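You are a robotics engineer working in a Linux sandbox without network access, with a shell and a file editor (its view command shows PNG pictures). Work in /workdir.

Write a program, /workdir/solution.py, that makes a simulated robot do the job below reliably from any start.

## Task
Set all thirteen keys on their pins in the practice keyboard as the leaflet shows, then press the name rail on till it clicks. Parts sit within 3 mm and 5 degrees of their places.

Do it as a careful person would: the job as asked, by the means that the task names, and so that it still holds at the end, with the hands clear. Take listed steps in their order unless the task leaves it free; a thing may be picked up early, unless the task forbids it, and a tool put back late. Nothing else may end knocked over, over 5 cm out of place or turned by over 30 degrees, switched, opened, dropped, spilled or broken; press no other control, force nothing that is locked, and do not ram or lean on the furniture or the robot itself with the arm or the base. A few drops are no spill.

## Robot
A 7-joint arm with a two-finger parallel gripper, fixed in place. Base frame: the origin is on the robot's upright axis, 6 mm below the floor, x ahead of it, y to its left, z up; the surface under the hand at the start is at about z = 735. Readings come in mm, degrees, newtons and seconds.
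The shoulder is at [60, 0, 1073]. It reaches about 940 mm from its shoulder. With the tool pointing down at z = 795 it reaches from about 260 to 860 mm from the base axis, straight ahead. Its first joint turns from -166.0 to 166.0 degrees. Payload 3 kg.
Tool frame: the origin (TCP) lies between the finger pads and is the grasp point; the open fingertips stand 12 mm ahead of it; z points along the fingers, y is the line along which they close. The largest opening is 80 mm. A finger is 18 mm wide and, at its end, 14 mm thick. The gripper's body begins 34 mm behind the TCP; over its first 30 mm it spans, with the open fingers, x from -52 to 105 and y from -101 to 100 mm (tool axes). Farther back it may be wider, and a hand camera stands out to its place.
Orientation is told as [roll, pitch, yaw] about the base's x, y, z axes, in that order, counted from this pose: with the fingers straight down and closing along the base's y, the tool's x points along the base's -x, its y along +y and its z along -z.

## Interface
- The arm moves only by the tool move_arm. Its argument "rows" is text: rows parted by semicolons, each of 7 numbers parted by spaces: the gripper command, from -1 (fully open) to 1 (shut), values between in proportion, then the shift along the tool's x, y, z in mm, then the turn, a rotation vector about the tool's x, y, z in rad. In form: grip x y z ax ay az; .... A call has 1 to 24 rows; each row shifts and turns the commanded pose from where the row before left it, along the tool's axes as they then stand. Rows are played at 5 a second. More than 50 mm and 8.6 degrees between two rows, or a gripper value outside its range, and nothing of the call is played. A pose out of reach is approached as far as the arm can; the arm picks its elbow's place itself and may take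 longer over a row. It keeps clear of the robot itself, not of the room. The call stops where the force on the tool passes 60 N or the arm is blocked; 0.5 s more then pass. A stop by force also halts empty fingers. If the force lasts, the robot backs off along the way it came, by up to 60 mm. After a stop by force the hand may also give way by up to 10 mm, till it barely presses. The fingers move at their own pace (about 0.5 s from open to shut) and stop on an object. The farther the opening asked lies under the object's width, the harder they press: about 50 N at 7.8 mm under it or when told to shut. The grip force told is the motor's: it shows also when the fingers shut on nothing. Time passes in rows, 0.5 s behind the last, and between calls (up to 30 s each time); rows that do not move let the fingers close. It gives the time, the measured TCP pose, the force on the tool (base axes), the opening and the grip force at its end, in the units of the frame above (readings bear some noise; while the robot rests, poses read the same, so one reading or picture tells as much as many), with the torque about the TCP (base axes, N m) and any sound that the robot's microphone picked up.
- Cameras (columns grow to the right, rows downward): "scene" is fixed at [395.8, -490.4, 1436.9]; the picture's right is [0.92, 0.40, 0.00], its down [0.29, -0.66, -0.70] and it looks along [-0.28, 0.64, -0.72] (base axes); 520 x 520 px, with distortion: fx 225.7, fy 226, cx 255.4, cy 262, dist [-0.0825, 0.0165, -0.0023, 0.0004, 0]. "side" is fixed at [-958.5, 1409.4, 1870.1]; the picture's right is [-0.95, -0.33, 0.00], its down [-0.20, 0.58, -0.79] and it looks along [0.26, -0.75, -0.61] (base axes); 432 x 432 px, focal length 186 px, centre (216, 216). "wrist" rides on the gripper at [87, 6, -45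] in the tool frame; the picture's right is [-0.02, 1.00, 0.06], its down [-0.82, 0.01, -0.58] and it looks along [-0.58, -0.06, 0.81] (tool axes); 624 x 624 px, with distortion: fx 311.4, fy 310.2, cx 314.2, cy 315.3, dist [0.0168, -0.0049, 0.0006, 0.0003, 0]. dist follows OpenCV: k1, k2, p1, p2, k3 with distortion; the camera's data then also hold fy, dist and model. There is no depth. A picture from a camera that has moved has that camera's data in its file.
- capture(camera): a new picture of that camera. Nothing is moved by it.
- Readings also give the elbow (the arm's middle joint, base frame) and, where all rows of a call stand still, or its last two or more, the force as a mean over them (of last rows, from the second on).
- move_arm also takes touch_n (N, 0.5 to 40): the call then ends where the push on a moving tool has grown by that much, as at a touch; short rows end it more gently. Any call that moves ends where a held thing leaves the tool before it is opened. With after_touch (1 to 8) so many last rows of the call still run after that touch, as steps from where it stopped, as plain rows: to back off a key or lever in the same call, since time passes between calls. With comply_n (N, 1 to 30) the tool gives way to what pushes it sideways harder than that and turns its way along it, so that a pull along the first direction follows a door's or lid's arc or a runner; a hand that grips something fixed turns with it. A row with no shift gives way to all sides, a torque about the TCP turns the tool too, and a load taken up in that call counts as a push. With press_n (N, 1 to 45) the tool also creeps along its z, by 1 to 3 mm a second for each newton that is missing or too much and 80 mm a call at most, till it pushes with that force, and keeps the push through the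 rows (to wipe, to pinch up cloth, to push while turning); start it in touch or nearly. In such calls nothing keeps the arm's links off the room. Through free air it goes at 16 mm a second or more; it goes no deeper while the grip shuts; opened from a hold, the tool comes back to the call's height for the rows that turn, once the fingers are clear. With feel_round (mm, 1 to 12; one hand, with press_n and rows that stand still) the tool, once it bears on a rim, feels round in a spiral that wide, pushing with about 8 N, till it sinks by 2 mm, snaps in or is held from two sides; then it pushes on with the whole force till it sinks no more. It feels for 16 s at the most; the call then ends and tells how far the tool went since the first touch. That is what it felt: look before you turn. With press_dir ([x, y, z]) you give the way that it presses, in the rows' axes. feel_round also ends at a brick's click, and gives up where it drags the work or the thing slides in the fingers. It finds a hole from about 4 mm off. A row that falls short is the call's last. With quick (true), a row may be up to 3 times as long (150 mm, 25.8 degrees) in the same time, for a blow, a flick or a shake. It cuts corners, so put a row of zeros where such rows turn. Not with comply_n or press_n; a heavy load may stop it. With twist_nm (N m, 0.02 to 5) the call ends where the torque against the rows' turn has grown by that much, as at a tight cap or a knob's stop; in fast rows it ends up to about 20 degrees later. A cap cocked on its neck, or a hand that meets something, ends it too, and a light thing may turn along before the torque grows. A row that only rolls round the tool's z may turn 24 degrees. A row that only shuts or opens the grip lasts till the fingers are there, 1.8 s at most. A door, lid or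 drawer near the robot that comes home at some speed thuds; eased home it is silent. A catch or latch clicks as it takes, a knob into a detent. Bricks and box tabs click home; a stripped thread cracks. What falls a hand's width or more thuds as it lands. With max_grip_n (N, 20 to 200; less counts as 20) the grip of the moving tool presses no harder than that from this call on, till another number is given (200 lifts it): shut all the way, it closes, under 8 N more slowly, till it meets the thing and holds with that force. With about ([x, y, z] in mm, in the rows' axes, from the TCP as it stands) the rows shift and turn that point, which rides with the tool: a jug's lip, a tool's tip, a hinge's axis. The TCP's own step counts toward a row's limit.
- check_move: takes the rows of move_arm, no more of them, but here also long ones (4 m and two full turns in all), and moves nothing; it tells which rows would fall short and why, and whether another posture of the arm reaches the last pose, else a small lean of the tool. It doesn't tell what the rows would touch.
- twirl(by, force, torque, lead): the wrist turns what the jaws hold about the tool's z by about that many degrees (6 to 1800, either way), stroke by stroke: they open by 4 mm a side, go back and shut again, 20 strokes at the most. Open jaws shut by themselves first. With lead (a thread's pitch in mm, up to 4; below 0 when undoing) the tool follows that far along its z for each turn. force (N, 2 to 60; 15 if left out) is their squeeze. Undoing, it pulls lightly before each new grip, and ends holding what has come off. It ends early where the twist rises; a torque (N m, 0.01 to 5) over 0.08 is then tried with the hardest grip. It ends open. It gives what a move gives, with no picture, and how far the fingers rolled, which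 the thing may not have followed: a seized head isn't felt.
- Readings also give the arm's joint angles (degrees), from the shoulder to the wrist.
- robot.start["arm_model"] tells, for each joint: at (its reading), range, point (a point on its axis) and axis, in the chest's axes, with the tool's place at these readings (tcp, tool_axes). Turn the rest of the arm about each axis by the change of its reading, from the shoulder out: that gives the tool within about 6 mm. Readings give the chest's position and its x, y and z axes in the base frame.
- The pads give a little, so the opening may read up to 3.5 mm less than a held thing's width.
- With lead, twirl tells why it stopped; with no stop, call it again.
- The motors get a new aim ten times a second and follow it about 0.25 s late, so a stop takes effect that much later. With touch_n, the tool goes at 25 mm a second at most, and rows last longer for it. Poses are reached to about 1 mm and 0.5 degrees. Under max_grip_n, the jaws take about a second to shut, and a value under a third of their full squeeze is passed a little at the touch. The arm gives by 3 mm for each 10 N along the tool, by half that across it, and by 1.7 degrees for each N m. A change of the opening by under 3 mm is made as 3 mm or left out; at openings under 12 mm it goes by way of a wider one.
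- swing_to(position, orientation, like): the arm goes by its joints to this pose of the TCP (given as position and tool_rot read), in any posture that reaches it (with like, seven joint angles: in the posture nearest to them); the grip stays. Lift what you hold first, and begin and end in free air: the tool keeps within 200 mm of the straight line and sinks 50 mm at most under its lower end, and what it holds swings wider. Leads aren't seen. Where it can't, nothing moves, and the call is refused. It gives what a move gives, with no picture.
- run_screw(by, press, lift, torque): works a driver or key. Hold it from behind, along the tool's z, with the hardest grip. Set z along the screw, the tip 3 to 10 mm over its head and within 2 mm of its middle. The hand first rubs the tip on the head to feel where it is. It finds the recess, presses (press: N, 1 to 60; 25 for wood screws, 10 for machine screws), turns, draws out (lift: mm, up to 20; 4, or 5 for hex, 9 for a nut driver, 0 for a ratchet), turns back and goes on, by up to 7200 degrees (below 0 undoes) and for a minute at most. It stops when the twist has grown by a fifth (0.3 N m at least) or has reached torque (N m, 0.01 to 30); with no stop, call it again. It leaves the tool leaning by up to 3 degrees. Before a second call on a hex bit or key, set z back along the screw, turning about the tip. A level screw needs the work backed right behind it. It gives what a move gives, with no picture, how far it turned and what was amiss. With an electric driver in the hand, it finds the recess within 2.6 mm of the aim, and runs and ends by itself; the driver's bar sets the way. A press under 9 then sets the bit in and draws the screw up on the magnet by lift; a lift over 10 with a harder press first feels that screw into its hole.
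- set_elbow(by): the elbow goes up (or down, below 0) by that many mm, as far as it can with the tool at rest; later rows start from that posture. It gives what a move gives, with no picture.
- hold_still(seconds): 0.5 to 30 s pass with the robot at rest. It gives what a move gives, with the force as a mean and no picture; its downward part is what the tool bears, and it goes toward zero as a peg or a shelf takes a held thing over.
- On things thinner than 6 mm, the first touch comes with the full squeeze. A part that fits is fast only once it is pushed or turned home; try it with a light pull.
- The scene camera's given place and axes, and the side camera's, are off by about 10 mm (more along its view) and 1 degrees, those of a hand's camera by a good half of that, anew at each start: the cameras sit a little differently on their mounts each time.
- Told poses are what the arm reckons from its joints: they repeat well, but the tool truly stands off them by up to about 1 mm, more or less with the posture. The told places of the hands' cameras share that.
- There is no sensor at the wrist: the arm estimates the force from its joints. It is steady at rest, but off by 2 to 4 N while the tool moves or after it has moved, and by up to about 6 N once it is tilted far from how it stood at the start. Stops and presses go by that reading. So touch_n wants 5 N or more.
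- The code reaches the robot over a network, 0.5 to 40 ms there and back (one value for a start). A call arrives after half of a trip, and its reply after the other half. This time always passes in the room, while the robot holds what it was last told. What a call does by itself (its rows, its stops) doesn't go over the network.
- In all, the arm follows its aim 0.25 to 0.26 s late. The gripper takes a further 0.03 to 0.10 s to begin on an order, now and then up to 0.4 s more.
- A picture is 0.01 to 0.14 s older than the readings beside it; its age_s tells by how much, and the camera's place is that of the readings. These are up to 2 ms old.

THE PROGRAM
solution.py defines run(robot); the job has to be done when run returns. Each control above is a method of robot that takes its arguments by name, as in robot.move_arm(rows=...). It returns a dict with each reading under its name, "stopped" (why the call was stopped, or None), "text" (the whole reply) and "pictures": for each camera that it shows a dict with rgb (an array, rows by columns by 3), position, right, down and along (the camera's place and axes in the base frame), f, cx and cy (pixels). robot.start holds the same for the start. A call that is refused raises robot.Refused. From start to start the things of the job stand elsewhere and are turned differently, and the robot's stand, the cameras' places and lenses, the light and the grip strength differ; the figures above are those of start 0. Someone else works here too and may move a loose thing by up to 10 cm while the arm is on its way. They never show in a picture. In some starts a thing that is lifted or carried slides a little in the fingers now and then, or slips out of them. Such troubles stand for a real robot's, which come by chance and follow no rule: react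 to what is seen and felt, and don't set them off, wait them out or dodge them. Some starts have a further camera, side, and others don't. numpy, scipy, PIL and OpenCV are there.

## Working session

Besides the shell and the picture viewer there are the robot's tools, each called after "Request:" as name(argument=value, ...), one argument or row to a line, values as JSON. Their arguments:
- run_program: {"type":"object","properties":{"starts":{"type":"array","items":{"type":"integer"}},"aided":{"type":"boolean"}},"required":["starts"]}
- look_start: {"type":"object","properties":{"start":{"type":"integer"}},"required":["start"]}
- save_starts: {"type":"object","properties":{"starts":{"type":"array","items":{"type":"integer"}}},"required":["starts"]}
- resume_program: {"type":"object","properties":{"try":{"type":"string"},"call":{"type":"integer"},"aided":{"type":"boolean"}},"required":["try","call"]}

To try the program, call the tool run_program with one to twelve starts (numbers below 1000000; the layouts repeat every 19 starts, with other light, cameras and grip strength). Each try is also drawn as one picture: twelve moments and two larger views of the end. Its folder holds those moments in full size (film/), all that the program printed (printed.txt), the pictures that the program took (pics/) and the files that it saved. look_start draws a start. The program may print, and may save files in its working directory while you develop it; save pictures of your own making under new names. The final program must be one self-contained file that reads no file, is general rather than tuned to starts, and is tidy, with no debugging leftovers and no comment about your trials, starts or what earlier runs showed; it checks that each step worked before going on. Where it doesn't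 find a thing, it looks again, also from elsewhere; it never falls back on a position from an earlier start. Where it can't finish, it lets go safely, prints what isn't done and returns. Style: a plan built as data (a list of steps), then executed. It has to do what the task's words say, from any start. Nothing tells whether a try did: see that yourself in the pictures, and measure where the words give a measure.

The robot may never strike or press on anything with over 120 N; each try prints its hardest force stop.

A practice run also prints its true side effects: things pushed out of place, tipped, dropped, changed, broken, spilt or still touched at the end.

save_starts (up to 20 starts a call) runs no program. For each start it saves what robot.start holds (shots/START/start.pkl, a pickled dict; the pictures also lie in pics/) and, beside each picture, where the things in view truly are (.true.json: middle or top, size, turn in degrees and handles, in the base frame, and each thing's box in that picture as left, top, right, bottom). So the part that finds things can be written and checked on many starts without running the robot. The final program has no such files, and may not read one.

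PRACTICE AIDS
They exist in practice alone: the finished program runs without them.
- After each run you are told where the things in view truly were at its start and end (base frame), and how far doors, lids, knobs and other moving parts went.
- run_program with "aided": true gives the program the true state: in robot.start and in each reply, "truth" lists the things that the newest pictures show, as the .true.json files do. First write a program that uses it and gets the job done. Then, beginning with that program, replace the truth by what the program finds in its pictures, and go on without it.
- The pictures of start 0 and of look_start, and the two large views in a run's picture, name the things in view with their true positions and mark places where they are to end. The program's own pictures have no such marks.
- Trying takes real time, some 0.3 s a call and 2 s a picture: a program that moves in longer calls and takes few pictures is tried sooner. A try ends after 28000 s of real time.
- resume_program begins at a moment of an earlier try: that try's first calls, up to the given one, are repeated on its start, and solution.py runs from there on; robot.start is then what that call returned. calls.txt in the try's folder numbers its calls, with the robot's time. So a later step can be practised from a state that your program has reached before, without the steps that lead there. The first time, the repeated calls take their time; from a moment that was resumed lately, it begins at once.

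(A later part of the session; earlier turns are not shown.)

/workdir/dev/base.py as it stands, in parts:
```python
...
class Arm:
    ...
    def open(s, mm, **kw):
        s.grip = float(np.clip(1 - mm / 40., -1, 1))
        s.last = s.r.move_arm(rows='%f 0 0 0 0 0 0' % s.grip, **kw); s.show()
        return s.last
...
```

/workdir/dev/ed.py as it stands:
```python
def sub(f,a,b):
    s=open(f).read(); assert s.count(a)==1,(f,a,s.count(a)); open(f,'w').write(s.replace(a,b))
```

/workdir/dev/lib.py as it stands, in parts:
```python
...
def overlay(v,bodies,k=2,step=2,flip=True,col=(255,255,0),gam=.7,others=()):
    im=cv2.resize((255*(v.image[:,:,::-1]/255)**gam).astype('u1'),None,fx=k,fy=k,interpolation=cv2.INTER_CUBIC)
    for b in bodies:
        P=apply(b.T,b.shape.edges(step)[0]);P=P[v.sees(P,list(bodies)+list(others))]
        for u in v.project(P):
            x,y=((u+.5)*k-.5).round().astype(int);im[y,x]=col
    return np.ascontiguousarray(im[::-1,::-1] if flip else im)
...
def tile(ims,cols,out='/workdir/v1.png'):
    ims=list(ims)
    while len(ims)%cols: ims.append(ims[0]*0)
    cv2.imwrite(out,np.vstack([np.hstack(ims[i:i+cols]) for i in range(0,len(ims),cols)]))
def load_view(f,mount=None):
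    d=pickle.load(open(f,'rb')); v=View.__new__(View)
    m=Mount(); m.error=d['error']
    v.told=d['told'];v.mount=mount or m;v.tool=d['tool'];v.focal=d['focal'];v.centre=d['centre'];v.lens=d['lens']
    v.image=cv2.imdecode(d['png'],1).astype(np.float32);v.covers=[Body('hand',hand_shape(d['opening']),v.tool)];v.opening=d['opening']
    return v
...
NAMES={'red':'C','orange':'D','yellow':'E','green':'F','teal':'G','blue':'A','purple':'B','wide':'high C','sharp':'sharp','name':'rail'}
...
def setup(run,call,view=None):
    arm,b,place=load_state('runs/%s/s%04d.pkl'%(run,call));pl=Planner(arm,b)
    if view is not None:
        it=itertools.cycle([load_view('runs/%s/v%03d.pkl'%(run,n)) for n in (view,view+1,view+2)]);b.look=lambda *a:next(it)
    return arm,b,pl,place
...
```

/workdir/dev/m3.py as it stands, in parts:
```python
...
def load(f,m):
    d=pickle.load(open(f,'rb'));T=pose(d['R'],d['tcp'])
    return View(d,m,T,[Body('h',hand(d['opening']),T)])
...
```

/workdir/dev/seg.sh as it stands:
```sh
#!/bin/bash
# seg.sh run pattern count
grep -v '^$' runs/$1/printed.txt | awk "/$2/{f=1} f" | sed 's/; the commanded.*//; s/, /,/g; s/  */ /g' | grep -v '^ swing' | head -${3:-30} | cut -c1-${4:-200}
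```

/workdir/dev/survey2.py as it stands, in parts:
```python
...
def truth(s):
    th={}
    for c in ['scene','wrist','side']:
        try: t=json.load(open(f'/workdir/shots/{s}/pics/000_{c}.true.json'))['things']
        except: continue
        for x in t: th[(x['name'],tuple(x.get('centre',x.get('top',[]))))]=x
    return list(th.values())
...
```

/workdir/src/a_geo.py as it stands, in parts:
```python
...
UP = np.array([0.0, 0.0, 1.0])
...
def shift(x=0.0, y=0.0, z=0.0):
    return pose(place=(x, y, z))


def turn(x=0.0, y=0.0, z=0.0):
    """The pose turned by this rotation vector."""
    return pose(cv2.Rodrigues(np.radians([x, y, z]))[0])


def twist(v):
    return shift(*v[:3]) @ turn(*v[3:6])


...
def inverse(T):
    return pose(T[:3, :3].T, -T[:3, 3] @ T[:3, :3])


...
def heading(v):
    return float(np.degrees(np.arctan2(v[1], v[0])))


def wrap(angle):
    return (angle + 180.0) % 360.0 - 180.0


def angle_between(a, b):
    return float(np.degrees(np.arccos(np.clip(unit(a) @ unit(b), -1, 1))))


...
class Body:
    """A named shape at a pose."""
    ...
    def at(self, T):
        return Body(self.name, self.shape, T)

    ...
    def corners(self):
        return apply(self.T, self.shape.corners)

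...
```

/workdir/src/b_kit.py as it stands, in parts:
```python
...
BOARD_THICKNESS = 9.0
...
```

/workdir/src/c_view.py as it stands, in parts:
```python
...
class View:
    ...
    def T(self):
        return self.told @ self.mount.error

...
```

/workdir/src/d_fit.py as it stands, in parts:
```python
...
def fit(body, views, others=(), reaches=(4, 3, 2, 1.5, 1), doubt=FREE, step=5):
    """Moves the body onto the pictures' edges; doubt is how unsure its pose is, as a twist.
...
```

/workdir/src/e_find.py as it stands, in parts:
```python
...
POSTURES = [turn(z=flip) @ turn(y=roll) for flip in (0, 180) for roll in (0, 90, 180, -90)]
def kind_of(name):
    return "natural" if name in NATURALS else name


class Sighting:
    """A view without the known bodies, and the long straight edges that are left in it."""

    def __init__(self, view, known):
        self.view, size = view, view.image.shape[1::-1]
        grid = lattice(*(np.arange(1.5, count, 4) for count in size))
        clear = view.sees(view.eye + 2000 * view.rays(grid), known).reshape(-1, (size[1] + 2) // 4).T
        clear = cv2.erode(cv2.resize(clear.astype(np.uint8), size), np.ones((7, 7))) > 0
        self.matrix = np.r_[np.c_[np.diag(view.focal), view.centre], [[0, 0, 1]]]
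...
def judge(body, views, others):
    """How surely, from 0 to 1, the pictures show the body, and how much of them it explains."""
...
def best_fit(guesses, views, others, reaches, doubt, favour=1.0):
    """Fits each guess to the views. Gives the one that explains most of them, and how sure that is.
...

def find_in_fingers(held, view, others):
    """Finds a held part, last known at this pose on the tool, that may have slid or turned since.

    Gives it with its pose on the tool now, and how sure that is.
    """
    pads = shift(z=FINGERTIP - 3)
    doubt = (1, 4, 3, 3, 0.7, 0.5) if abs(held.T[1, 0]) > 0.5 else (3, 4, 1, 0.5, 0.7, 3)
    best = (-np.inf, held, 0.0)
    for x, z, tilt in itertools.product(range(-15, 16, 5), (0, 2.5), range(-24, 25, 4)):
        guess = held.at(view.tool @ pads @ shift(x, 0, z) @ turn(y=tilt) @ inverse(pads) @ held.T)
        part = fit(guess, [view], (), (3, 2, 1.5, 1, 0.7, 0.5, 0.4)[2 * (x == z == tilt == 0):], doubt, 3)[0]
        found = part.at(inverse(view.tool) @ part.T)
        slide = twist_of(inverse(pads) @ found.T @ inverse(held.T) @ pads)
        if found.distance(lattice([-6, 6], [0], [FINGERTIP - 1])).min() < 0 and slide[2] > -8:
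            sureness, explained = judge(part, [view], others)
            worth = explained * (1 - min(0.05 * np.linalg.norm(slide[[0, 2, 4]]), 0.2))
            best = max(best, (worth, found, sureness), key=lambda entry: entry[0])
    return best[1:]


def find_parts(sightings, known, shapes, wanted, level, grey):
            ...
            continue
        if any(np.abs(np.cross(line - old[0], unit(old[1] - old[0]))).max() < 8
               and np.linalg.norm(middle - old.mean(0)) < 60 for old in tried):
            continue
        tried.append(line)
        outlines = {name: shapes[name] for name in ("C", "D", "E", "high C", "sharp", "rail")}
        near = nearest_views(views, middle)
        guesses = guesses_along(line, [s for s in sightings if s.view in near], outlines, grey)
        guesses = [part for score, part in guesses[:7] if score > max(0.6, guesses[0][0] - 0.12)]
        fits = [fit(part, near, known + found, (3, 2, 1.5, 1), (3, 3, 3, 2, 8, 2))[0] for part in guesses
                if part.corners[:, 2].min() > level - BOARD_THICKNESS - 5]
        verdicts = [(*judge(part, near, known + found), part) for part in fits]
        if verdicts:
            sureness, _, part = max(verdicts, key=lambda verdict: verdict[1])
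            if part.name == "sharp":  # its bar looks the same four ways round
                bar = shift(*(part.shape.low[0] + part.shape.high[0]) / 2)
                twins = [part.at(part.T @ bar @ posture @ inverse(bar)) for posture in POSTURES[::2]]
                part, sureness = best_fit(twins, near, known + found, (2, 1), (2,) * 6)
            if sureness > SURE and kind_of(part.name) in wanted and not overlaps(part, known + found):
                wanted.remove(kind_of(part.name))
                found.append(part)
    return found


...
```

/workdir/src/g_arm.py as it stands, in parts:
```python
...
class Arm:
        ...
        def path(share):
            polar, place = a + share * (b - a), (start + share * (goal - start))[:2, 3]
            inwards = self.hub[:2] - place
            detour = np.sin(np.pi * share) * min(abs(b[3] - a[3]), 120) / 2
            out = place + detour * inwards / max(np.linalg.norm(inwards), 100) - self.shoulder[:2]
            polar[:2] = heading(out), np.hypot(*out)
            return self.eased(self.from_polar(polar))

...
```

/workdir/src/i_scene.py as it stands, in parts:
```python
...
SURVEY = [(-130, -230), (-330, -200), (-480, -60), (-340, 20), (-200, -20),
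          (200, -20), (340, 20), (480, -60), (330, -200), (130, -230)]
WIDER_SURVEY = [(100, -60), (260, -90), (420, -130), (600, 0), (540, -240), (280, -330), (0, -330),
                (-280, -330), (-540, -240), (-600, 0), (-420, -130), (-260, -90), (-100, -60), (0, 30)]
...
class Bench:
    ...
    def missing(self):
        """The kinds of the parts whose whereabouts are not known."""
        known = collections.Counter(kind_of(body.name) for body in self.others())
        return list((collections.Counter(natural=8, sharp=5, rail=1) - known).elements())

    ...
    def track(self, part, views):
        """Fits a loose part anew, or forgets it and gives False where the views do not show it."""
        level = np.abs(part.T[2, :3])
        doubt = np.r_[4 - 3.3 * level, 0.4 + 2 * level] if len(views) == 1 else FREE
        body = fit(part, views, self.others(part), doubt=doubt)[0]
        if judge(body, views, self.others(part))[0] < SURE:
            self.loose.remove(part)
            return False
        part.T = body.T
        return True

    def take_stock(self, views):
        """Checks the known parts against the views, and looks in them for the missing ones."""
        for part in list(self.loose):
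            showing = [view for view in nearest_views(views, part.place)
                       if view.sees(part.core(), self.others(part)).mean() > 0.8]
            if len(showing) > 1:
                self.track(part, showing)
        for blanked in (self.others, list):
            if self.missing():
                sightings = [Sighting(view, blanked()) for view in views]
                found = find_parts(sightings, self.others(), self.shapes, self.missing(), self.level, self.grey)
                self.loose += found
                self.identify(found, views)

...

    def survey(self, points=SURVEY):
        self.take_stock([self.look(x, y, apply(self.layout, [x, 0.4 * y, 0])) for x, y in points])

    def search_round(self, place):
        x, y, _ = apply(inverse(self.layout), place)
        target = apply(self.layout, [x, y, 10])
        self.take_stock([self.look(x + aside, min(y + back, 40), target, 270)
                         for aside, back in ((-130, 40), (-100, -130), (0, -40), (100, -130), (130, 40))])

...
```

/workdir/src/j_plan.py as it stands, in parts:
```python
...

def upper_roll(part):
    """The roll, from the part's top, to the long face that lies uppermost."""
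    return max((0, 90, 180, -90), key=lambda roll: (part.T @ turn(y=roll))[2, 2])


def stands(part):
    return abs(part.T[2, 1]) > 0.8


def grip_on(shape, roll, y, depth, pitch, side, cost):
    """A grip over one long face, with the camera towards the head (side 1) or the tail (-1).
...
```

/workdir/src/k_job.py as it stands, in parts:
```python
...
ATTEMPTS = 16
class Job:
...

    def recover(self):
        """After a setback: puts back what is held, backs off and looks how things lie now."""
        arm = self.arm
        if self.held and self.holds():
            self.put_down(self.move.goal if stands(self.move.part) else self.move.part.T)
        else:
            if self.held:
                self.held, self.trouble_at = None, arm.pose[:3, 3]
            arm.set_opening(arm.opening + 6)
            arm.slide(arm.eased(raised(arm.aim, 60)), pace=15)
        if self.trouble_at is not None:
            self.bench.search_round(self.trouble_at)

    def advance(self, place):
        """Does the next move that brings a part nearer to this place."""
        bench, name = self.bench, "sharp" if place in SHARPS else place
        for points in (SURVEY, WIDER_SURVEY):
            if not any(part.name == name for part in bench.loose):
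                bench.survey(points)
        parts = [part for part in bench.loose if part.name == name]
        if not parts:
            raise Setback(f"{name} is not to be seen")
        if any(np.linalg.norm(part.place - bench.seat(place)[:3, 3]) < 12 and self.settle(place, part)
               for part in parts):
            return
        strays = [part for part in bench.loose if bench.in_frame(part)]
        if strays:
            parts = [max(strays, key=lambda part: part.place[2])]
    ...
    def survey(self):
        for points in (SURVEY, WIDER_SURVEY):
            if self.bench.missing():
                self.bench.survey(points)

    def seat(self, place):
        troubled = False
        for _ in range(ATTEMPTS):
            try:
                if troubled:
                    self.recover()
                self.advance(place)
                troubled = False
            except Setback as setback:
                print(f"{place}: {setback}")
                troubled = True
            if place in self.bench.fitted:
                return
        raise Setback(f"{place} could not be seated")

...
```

```bash
cd /workdir && for s in 31 35; do grep -m1 take_stock runs/019_start$s/printed.txt | sed 's/ //g'; done; cat > dev/sv.py <<'E'
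# offline test of the survey on aided runs
exec(open('/workdir/dev/lib.py').read())
import multiprocessing,os
cv2.setNumThreads(1)
def one(run):
    L=[l.split() for l in open('runs/%s/printed.txt'%run) if l.startswith('ADVANCE')]
    call,last=int(L[0][-3]),int(L[0][-1])
    first=sum('[view' in l for l in itertools.takewhile(lambda l:not l.startswith('__init__'),open('runs/%s/printed.txt'%run)))
    arm,b,pl,place=setup(run,call);b.loose=[]
    views=[load_view('runs/%s/v%03d.pkl'%(run,n)) for n in range(first,first+10)]
    t=time.time();b.take_stock(views);t=time.time()-t
    A=pickle.load(open('runs/%s/truth.pkl'%run,'rb'))
    th=[e for c,n,x in A if first<=n<=first+10 for e in x if e['name'].split()[0] in NAMES]
    bad=[]
    for p in b.loose:
        e=min(th,key=lambda e:np.linalg.norm(e['centre']-p.place))
        tilt=angle_between(p.T[:3,2],UP);d=np.linalg.norm(e['centre']-p.place)
        yaw=wrap(heading(p.T[:,0])-e['yaw']) if e['tilt']<20 and p.name!='rail' else 0
        if NAMES[e['name'].split()[0]]!=p.name or abs(tilt-e['tilt'])>8 or d>4 or abs(yaw)>3: bad.append((p.name,NAMES[e['name'].split()[0]],round(tilt),e['tilt'],round(d),round(yaw)))
    return '%s %ds %s %s'%(run,t,b.missing() or '',bad or '')
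if __name__=='__main__':
    runs=sys.argv[1:] or [r for r in sorted(os.listdir('runs')) if r[:3] in('016','017','019') and os.path.exists('runs/%s/truth.pkl'%r) and r not in('017_start0','017_start4','017_start25','017_start27','016_start0')]
    with multiprocessing.Pool(2) as P:
        for r in P.imap(one,runs): print(r,flush=True)
E
python3 - <<'E'
exec(open('dev/ed.py').read())
sub('src/e_find.py','''            sureness, _, part = max(verdicts, key=lambda verdict: verdict[1])
            if part.name == "sharp":  # its bar looks the same four ways round
                bar = shift(*(part.shape.low[0] + part.shape.high[0]) / 2)
                twins = [part.at(part.T @ bar @ posture @ inverse(bar)) for posture in POSTURES[::2]]
                part, sureness = best_fit(twins, near, known + found, (2, 1), (2,) * 6)
''','''            part, sureness = best_fit(twins(part, outlines), near, known + found, (2, 1), (2,) * 6)
''')
sub('src/e_find.py','''        guesses = [part for score, part in guesses[:7] if score > max(0.6, guesses[0][0] - 0.12)]
        fits = [fit(part, near, known + found, (3, 2, 1.5, 1), (3, 3, 3, 2, 8, 2))[0] for part in guesses
                if part.corners[:, 2].min() > level - BOARD_THICKNESS - 5]
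        verdicts = [(*judge(part, near, known + found), part) for part in fits]
        if verdicts:
''','''        guesses = [part for score, part in guesses[:9] if score > max(0.6, guesses[0][0] - 0.12)
                   and part.corners[:, 2].min() > level - BOARD_THICKNESS - 5]
        if guesses:
            part, _ = best_fit(guesses, near, known + found, (3, 2, 1.5, 1), (3, 3, 3, 2, 8, 2))
''')
sub('src/e_find.py','''def find_in_fingers(''','''def twins(part, shapes):
    """All ways for a part of this kind to have its long bar where this one has it."""
    def bar(shape):
        longest = np.argmax((shape.high - shape.low)[:, 1])
        return shift(*(shape.low + shape.high)[longest] * [0.5, 0, 0.5])

    return [Body(name, shape, part.T @ bar(part.shape) @ posture @ inverse(bar(shape)))
            for name, shape in shapes.items() if kind_of(name) == kind_of(part.name) for posture in POSTURES]


def find_in_fingers(''')
E
export OMP_NUM_THREADS=1 OPENBLAS_NUM_THREADS=1; time python3 dev/sv.py
```

```text
take_stockmissing[][('G',[172,32,10,179,6,0]),('highC',[-239,2,11,-6,179,0]),('rail',[280,-123,13,0,0,-89]),('sharp',[214,47,16,0,0,-170]),('E',[-286,0,11,0,0,4]),('F',[-144,28,11,0,0,175]),('sharp',[-183,-3,16,0,0,175]),('B',[-373,-6,11,0,3,3]),('sharp',[-330,-2,16,0,0,4]),('C',[260,38,10,0,0,4]),('A',[309,41,10,0,2,3]),('sharp',[350,46,16,0,-1,3]),('D',[519,35,1,-43,172,0]),('sharp',[46,-169,16,0,0,81])](30.0s)
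take_stockmissing[][('highC',[-246,3,10,0,0,0]),('D',[-294,2,10,0,0,0]),('B',[-384,2,10,0,1,0]),('C',[180,22,11,-179,3,2]),('sharp',[-201,4,16,0,0,-179]),('sharp',[-340,3,16,0,0,0]),('F',[-163,18,10,0,0,172]),('E',[267,8,11,0,0,0]),('A',[317,9,11,0,2,0]),('rail',[272,-186,11,75,-64,76]),('sharp',[32,-173,17,0,0,85]),('sharp',[207,17,17,0,0,174]),('sharp',[360,10,17,0,0,0]),('G',[404,10,11,0,0,1])](54.7s)
016_start3 25s  
016_start4 25s  
016_start9 31s  
017_start21 32s  
017_start24 26s  
017_start26 26s  
017_start29 28s  
019_start0 25s  
019_start25 27s  
019_start27 28s  
019_start30 26s  
019_start31 25s  
019_start32 26s  
019_start33 26s  
019_start34 29s  
019_start35 26s  
019_start37 29s  
real	4m10.023s
user	7m44.519s
sys	0m1.431s
```

```bash
cd /workdir && cat > /tmp/t1.py <<'E'
exec(open('dev/lib.py').read())
for run,calls in (('019_start0',[359,530]),('019_start27',[435,576]),('019_start30',[283,577]),('019_start33',[399,516]),('019_start34',[302])):
    A=pickle.load(open('runs/%s/truth.pkl'%run,'rb'))
    for c0 in calls:
        out=[];last=None
        for c,n,t in A:
            if c0-3<c<c0+45:
                x=[[int(v) for v in e['centre']] for e in t if e['name'].startswith('wide')]
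                if x and (last is None or np.abs(np.subtract(x,last)).max()>1): out.append((c,x[0])); last=x
        print(run,c0,out[:4])
E
python3 /tmp/t1.py; dev/seg.sh 019_start30 'ADVANCE high C call 283' 30 | cut -c1-170; dev/seg.sh 019_start34 'ADVANCE high C call 270' 130 | grep -v '^ \. \|view\|swing'| cut -c1-200
```

```text
019_start0 359 [(357, [521, 240, 857])]
019_start0 530 [(528, [523, 238, 857]), (529, [521, 239, 857]), (556, [522, 239, 887]), (557, [133, 495, 1037])]
019_start27 435 [(433, [524, 260, 841]), (476, [581, 363, 763])]
019_start27 576 [(574, [551, 290, 841]), (613, [524, 402, 778]), (614, [528, 404, 778]), (615, [531, 405, 778])]
019_start30 283 [(281, [161, 504, 852]), (310, [161, 499, 853]), (311, [161, 505, 852]), (313, [161, 503, 853])]
019_start30 577 [(575, [126, 531, 852]), (603, [126, 531, 883]), (604, [225, 513, 1031]), (605, [225, 513, 810])]
019_start33 399 [(397, [516, -218, 858]), (431, [568, -342, 781]), (432, [567, -352, 773])]
019_start33 516 [(514, [492, -237, 858]), (515, [494, -237, 858]), (542, [493, -237, 888]), (543, [450, -231, 1040])]
019_start34 302 [(300, [328, 433, 867])]
ADVANCE high C call 283 view 76
 . t451.2 n20 [167.6,663.7,1054.0] err [-0.3,0.3,-0.2,0.3,0.0,0.1] F [0.1,-0.5,0.1] op 29.0 0.0 J [89,32,-13,74,10,86,15] 
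 . t453.2 n0 [167.9,662.8,1053.7] err [0.3,-0.5,0.3,0.1,0.1,-0.0] F [-0.8,-0.5,-0.6] op 29.0 0.0 J [78,31,1,74,3,85,19] 
 . t454.1 n1 [167.1,663.4,1050.6] err [0.3,0.6,-0.4,0.2,-0.0,0.0] F [-0.5,0.7,0.0] op 29.0 0.0 J [78,31,1,75,3,85,19] 
 [view 76]
 . t456.8 n9 [330.3,389.4,1067.4] err [0.1,0.0,0.2,-0.1,0.1,0.2] F [-0.4,1.6,-1.0] op 29.0 0.1 J [63,-12,-7,132,-1,59,26] 
 . t457.7 n1 [330.2,389.5,1067.4] err [0.1,0.2,0.2,-0.1,0.1,0.1] F [-0.2,1.6,-0.9] op 29.0 0.1 J [63,-12,-7,132,-1,59,26] 
 [view 77]
 . t460.1 n8 [451.6,74.3,1053.6] err [-0.3,-0.1,0.2,-0.0,0.1,-0.0] F [0.0,1.5,-0.1] op 29.0 0.1 J [41,-21,-31,139,-5,70,30] 
 . t463.3 n0 [451.3,74.4,1054.0] err [0.2,-0.0,-0.2,0.0,-0.0,-0.1] F [-0.6,1.2,0.6] op 29.0 0.0 J [8,-18,0,139,5,70,21] 
 . t464.2 n1 [451.5,74.2,1050.2] err [-0.2,-0.2,-0.1,0.0,0.1,-0.1] F [-1.1,1.5,0.7] op 29.0 0.1 J [8,-18,0,139,5,69,21] 
 [view 78]
preparing (20.1s)
PICK high C grip [0.0,90.5,7.2,100.8,-100.8,41.8] w 21.1 d 18.0 cost 0.5 op 30.1 polar [ 79. 521. 942. 188. -6. 44.] goal [-200.0,-120.0,10.3,0.0,0.0,150.0]
 . t474.8 n41 [164.3,511.4,1053.2] err [-0.2,1.1,-0.8,-0.0,0.1,0.1] F [0.6,-0.5,-1.6] op 79.6 0.0 J [54,30,33,83,-14,116,-175] 
 . t477.9 n0 [163.6,511.4,1053.0] err [-0.0,-0.1,-0.2,0.2,-0.0,0.1] F [0.2,1.0,-2.4] op 79.6 0.0 J [77,26,3,83,-5,114,-184] 
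 . t478.8 n1 [163.5,511.0,1036.6] err [0.1,0.3,0.1,0.2,0.0,0.1] F [0.9,0.2,-1.7] op 79.6 0.2 J [77,27,4,85,-5,112,-184] 
 [view 79]
track high C False [0. 0. 0. 0. 0. 0.] sure 0.05
high C: high C is no longer where it was
 . t479.6 n0 [163.5,511.1,1036.9] err [-0.1,0.2,-0.2,0.1,0.0,0.1] F [1.0,0.4,-1.8] op 79.6 0.1 J [77,27,4,85,-5,112,-184] 
 . t481.4 n5 [163.5,511.1,1097.2] err [-0.3,0.2,-0.4,0.1,0.1,0.1] F [-0.2,-0.2,-3.0] op 79.6 0.1 J [76,25,5,78,-6,120,-184] 
 . t483.3 n6 [137.8,549.0,963.0] err [-0.4,-0.2,0.5,-0.2,-0.1,-0.2] F [0.5,1.5,-1.0] op 79.6 0.1 J [73,9,8,124,-2,46,-186] 
 . t484.3 n1 [137.8,548.9,963.0] err [-0.5,-0.2,0.5,-0.2,-0.1,-0.2] F [0.5,1.6,-1.1] op 79.6 0.1 J [73,8,8,124,-2,46,-186] 
 [view 80]
 . t485.9 n4 [22.5,448.0,963.5] err [-0.6,-0.2,-0.0,0.1,0.2,0.1] F [0.3,-0.9,-0.2] op 79.6 0.1 J [78,-7,16,144,3,42,-192] 
 . t487.7 n0 [22.7,448.4,963.5] err [-0.1,0.1,-0.0,0.2,0.0,0.2] F [-0.5,-0.7,0.2] op 79.6 0.2 J [90,-7,4,144,1,42,-191] 
 . t488.6 n1 [22.7,448.4,963.4] err [-0.3,0.1,0.1,0.2,0.1,0.2] F [-0.4,-0.6,0.2] op 79.6 0.0 J [90,-7,4,144,1,42,-191] 
 [view 81]
 . t490.2 n4 [125.3,424.0,931.8] err [0.3,0.5,-0.3,-0.2,0.0,-0.1] F [-2.1,-0.1,0.4] op 79.6 0.0 J [97,-10,-15,164,12,1,-200] 
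preparing (29.9s)
PICK high C grip [0.0,-96.8,-7.7,-35.2,35.2,84.9] w 22.3 d 18.0 cost 4.5 op 31.3 polar [ 60. 596. 767. 134. -32. -31.] goal [-180.0,-120.0,118.8,-52.4,90.7,-90.7]
track high C True [-0.25 -0.18 -0.11 0.19 0.02 0.04] sure 0.63
track high C True [-0.09 0.24 0.1 0.15 0.01 -0.01] sure 0.61
glance_at_held True [-1.12 -0.08 0.82 0.01 0.64 -0. ] sure 0.49 (7.4s)
glance_at_held True [-1.21 -0.08 0.83 0.05 0.67 0.03] sure 0.49 (12.9s)
high C: no way to take hold of high C
track sharp True [ 3.86 0.64 -1.8 -0.13 -0.19 0.51] sure 0.76
track sharp True [-0.1 -0.07 -0.46 0.09 -0.3 0.1 ] sure 0.72
track sharp True [ 2.75 0.61 -1.49 0.08 -1.61 0.17] sure 0.72
track sharp True [ 0.98 -0.25 0.85 -0.16 2.19 0.19] sure 0.67
track sharp True [-0.23 -0.13 -0.03 0.33 0.25 -0.06] sure 0.68
track high C True [ 0.14 -0.16 0.17 0.57 0.57 -0.01] sure 0.60
take_stock missing [] [('sharp',[349,-11,14,0,0,-3]),('sharp',[-188,20,16,1,0,170]),('sharp',[200,-10,14,0,-1,-4]),('sharp',[-335,34,18,0,1,-3]),('rail',[153,8,13,0,0,0]),('sharp',[-83,-191,16,0,0,85]
preparing (18.2s)
PICK high C grip [0.0,-96.8,7.7,-100.8,-100.8,-41.8] w 22.3 d 18.0 cost 4.5 op 31.3 polar [ 58. 502. 964. 20. 15. -42.] goal [-260.0,-20.0,10.9,0.0,0.0,0.0]
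track high C True [-0.01 -0.06 0.89 0. -0.02 -0.01] sure 0.44
track high C False [0. 0. 0. 0. 0. 0.] sure 0.22
high C: high C is no longer where it was
track sharp True [ 1.46 -0.44 0.2 -0.79 0.96 -1.84] sure 0.76
track sharp True [ 0.13 0.13 -0.28 -0.07 0.33 -0.05] sure 0.60
track sharp True [-1.01 0.27 -1.55 0.02 -1.62 -0.04] sure 0.54
track sharp True [ 0. 0.01 0.09 -0.09 -0.26 -0.02] sure 0.70
take_stock missing ['natural'] [('sharp',[350,-11,15,0,0,-5]),('sharp',[-188,20,16,0,0,170]),('sharp',[200,-10,14,0,-1,-4]),('sharp',[-336,34,16,0,0,-3]),('rail',[153,8,13,0,0,0]),('sharp',[-83,-191,1
```

```bash
cd /workdir && grep -h -B3 "the arm stopped.*left the tool" runs/01[6-9]_*/printed.txt | grep "left the tool" | grep '^ *\. ' | awk '{print $2,$3,$4,$5,$6}' | tr '\n' ';'; dev/seg.sh 017_start21 'ADVANCE A sharp call 1104' 36 | cut -c1-150 | tail -18; python3 - <<'E'
exec(open('dev/ed.py').read())
sub('src/i_scene.py','''        """Fits a loose part anew, or forgets it and gives False where the views do not show it."""
''','''        """Fits a loose part anew, or gives False where the views do not show it.

        The part is then forgotten; one that stands in the hand's way only if several views agree.
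        """
''')
sub('src/i_scene.py','''            self.loose.remove(part)
            return False
''','''            if len(views) > 1 or not stands(part):
                self.loose.remove(part)
            return False
''')
sub('src/i_scene.py','''            if len(showing) > 1:
''','''            if len(showing) > 1 and np.linalg.norm(showing[1].eye - part.place) < 400:
''')
s='''def upper_roll(part):
    """The roll, from the part's top, to the long face that lies uppermost."""
    return max((0, 90, 180, -90), key=lambda roll: (part.T @ turn(y=roll))[2, 2])


def stands(part):
    return abs(part.T[2, 1]) > 0.8


'''
sub('src/j_plan.py',s,'')
sub('src/e_find.py','class Sighting:',s+'class Sighting:')
sub('src/k_job.py','''        troubled = False
        for _ in range(ATTEMPTS):
            try:
                if troubled:
                    self.recover()
                self.advance(place)
                troubled = False
            except Setback as setback:
                print(f"{place}: {setback}")
                troubled = True
''','''        setbacks = 0
        for _ in range(ATTEMPTS):
            try:
                if setbacks:
                    self.recover(afresh=setbacks % 3 == 0)
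                self.advance(place)
                setbacks = 0
            except Setback as setback:
                print(f"{place}: {setback}")
                setbacks += 1
''')
sub('src/k_job.py','''    def recover(self):
        """After a setback: puts back what is held, backs off and looks how things lie now."""
        arm = self.arm
''','''    def recover(self, afresh):
        """After a setback: puts back what is held, backs off and looks how things lie, there or all afresh."""
        arm, bench = self.arm, self.bench
''')
sub('src/k_job.py','''        if self.trouble_at is not None:
            self.bench.search_round(self.trouble_at)
''','''        if afresh:
            bench.loose = list(filter(stands, bench.loose))
        if self.trouble_at is not None:
            bench.search_round(self.trouble_at)
        self.survey()
''')
sub('src/k_job.py','''        for points in (SURVEY, WIDER_SURVEY):
            if not any(part.name == name for part in bench.loose):
                bench.survey(points)
''','')
sub('src/i_scene.py','def survey(self, points=SURVEY):','def survey(self, points):')
E
```

```text
t326.9 n11 [505.4, 224.4, 859.0];t363.8 n3 [506.4, 210.5, 794.5];t399.5 n11 [478.6, 247.5, 860.8];t616.4 n16 [387.8, 241.6, 882.8];t970.4 n3 [618.6, 44.3, 789.7];t1703.4 n4 [480.1, 226.6, 842.9];t145.2 n3 [23.5, 733.7, 803.6];t453.2 n13 [239.9, 543.1, 877.2];t981.2 n3 [273.7, 394.9, 790.7];t102.8 n3 [459.3, 232.0, 801.6];t704.2 n3 [273.6, 302.9, 800.6];t666.3 n3 [496.2, 307.7, 814.1];track_frame True [ 0.17 -0.16 -0.12 0. 0. 0.06] share 0.76
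 . t1680.8 n3 [479.4,225.6,846.0] err [-0.2,-0.4,-0.1,0.0,-0.3,0.2] F [-1.3,0.9,-1.7] op 9.4 37.0 J [26,12,1,140,0,28,9] 
 [view 276]
glance_at_held True [ 0.9 0.22 3.9 0.31 -0.19 0.04] sure 0.55 (2.5s)
track_frame True [-0.27 0.09 0.02 0. 0. -0.01] share 0.80
 . t1687.0 n11 {'touch_n': 10} [479.0,226.3,818.9] err [0.4,0.3,-0.3,0.0,0.1,-0.2] F [-0.2,-0.6,-2.0] op 9.4 36.8 J [26,16,1,141,0,22,9] 
 [view 277]
glance_at_held True [-4.97 0.47 -2.21 -0. 1.59 0.06] sure 0.47 (2.5s)
track_frame True [ 0.13 0.19 -0.02 0. 0. -0.03] share 0.82
 . t1691.6 n4 [479.1,226.5,849.0] err [0.2,0.4,-0.4,0.0,0.1,-0.2] F [-0.8,1.9,-1.7] op 9.4 36.6 J [26,12,2,142,0,26,9] 
 . t1692.7 n1 [474.1,224.2,839.3] err [-0.2,0.2,-0.3,0.1,0.3,-0.2] F [-0.9,1.1,0.2] op 9.4 37.6 J [26,12,1,143,-1,22,11] 
 [view 278]
glance_at_held True [1.38 0.28 3.11 0.58 0.02 0.11] sure 0.51 (2.6s)
track_frame True [ 0.01 0. -0.07 0. 0. 0.02] share 0.80
 . t1699.2 n12 {'touch_n': 10} [480.3,226.4,818.5] err [-0.2,0.2,0.0,-0.1,0.1,-0.1] F [-1.8,-0.7,-2.6] op 9.4 36.8 J [25,16,2,141,0,21,9] 
 [view 279]
glance_at_held True [-3.1 0.2 0.08 0.32 1.52 -0.23] sure 0.49 (2.5s)
track_frame True [-0.09 0.24 0.26 0. 0. 0.01] share 0.82
```

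```bash
cd /workdir && cat > /tmp/t1.py <<'E'
exec(open('dev/lib.py').read())
ims=[]
arm,b,pl,place=setup('017_start21',1104)
G=[p for p in b.loose if p.name=='sharp'][0]
g=twist([0.0, -40.0, 23.0, -127.28, 127.28, 0.0])
for n,h in ((276,[0.9,0.22,3.9,0.31,-0.19,0.04]),(277,[0.9,0.22,3.9,0.31,-0.19,0.04]),(277,[-4.97,0.47,-2.21,-0.,1.59,0.06])):
    v=load_view('runs/017_start21/v%03d.pkl'%n)
    p=G.at(v.tool@shift(z=9)@twist(h)@shift(z=-9)@inverse(g))
    print(judge(p,[v],b.keyboard))
    ims.append(overlay(v,[p],k=2,col=(0,255,0),gam=.5,step=1,others=b.keyboard)[0:1248,400:860])
tile([cv2.resize(i,None,fx=.8,fy=.8,interpolation=cv2.INTER_AREA) for i in ims],3)
E
python3 /tmp/t1.py
```

```text
(0.5452395506299313, 73.37368430493439)
(0.4368413536369291, 46.40779261966188)
(0.4694484993614669, 53.488006579057526)
```

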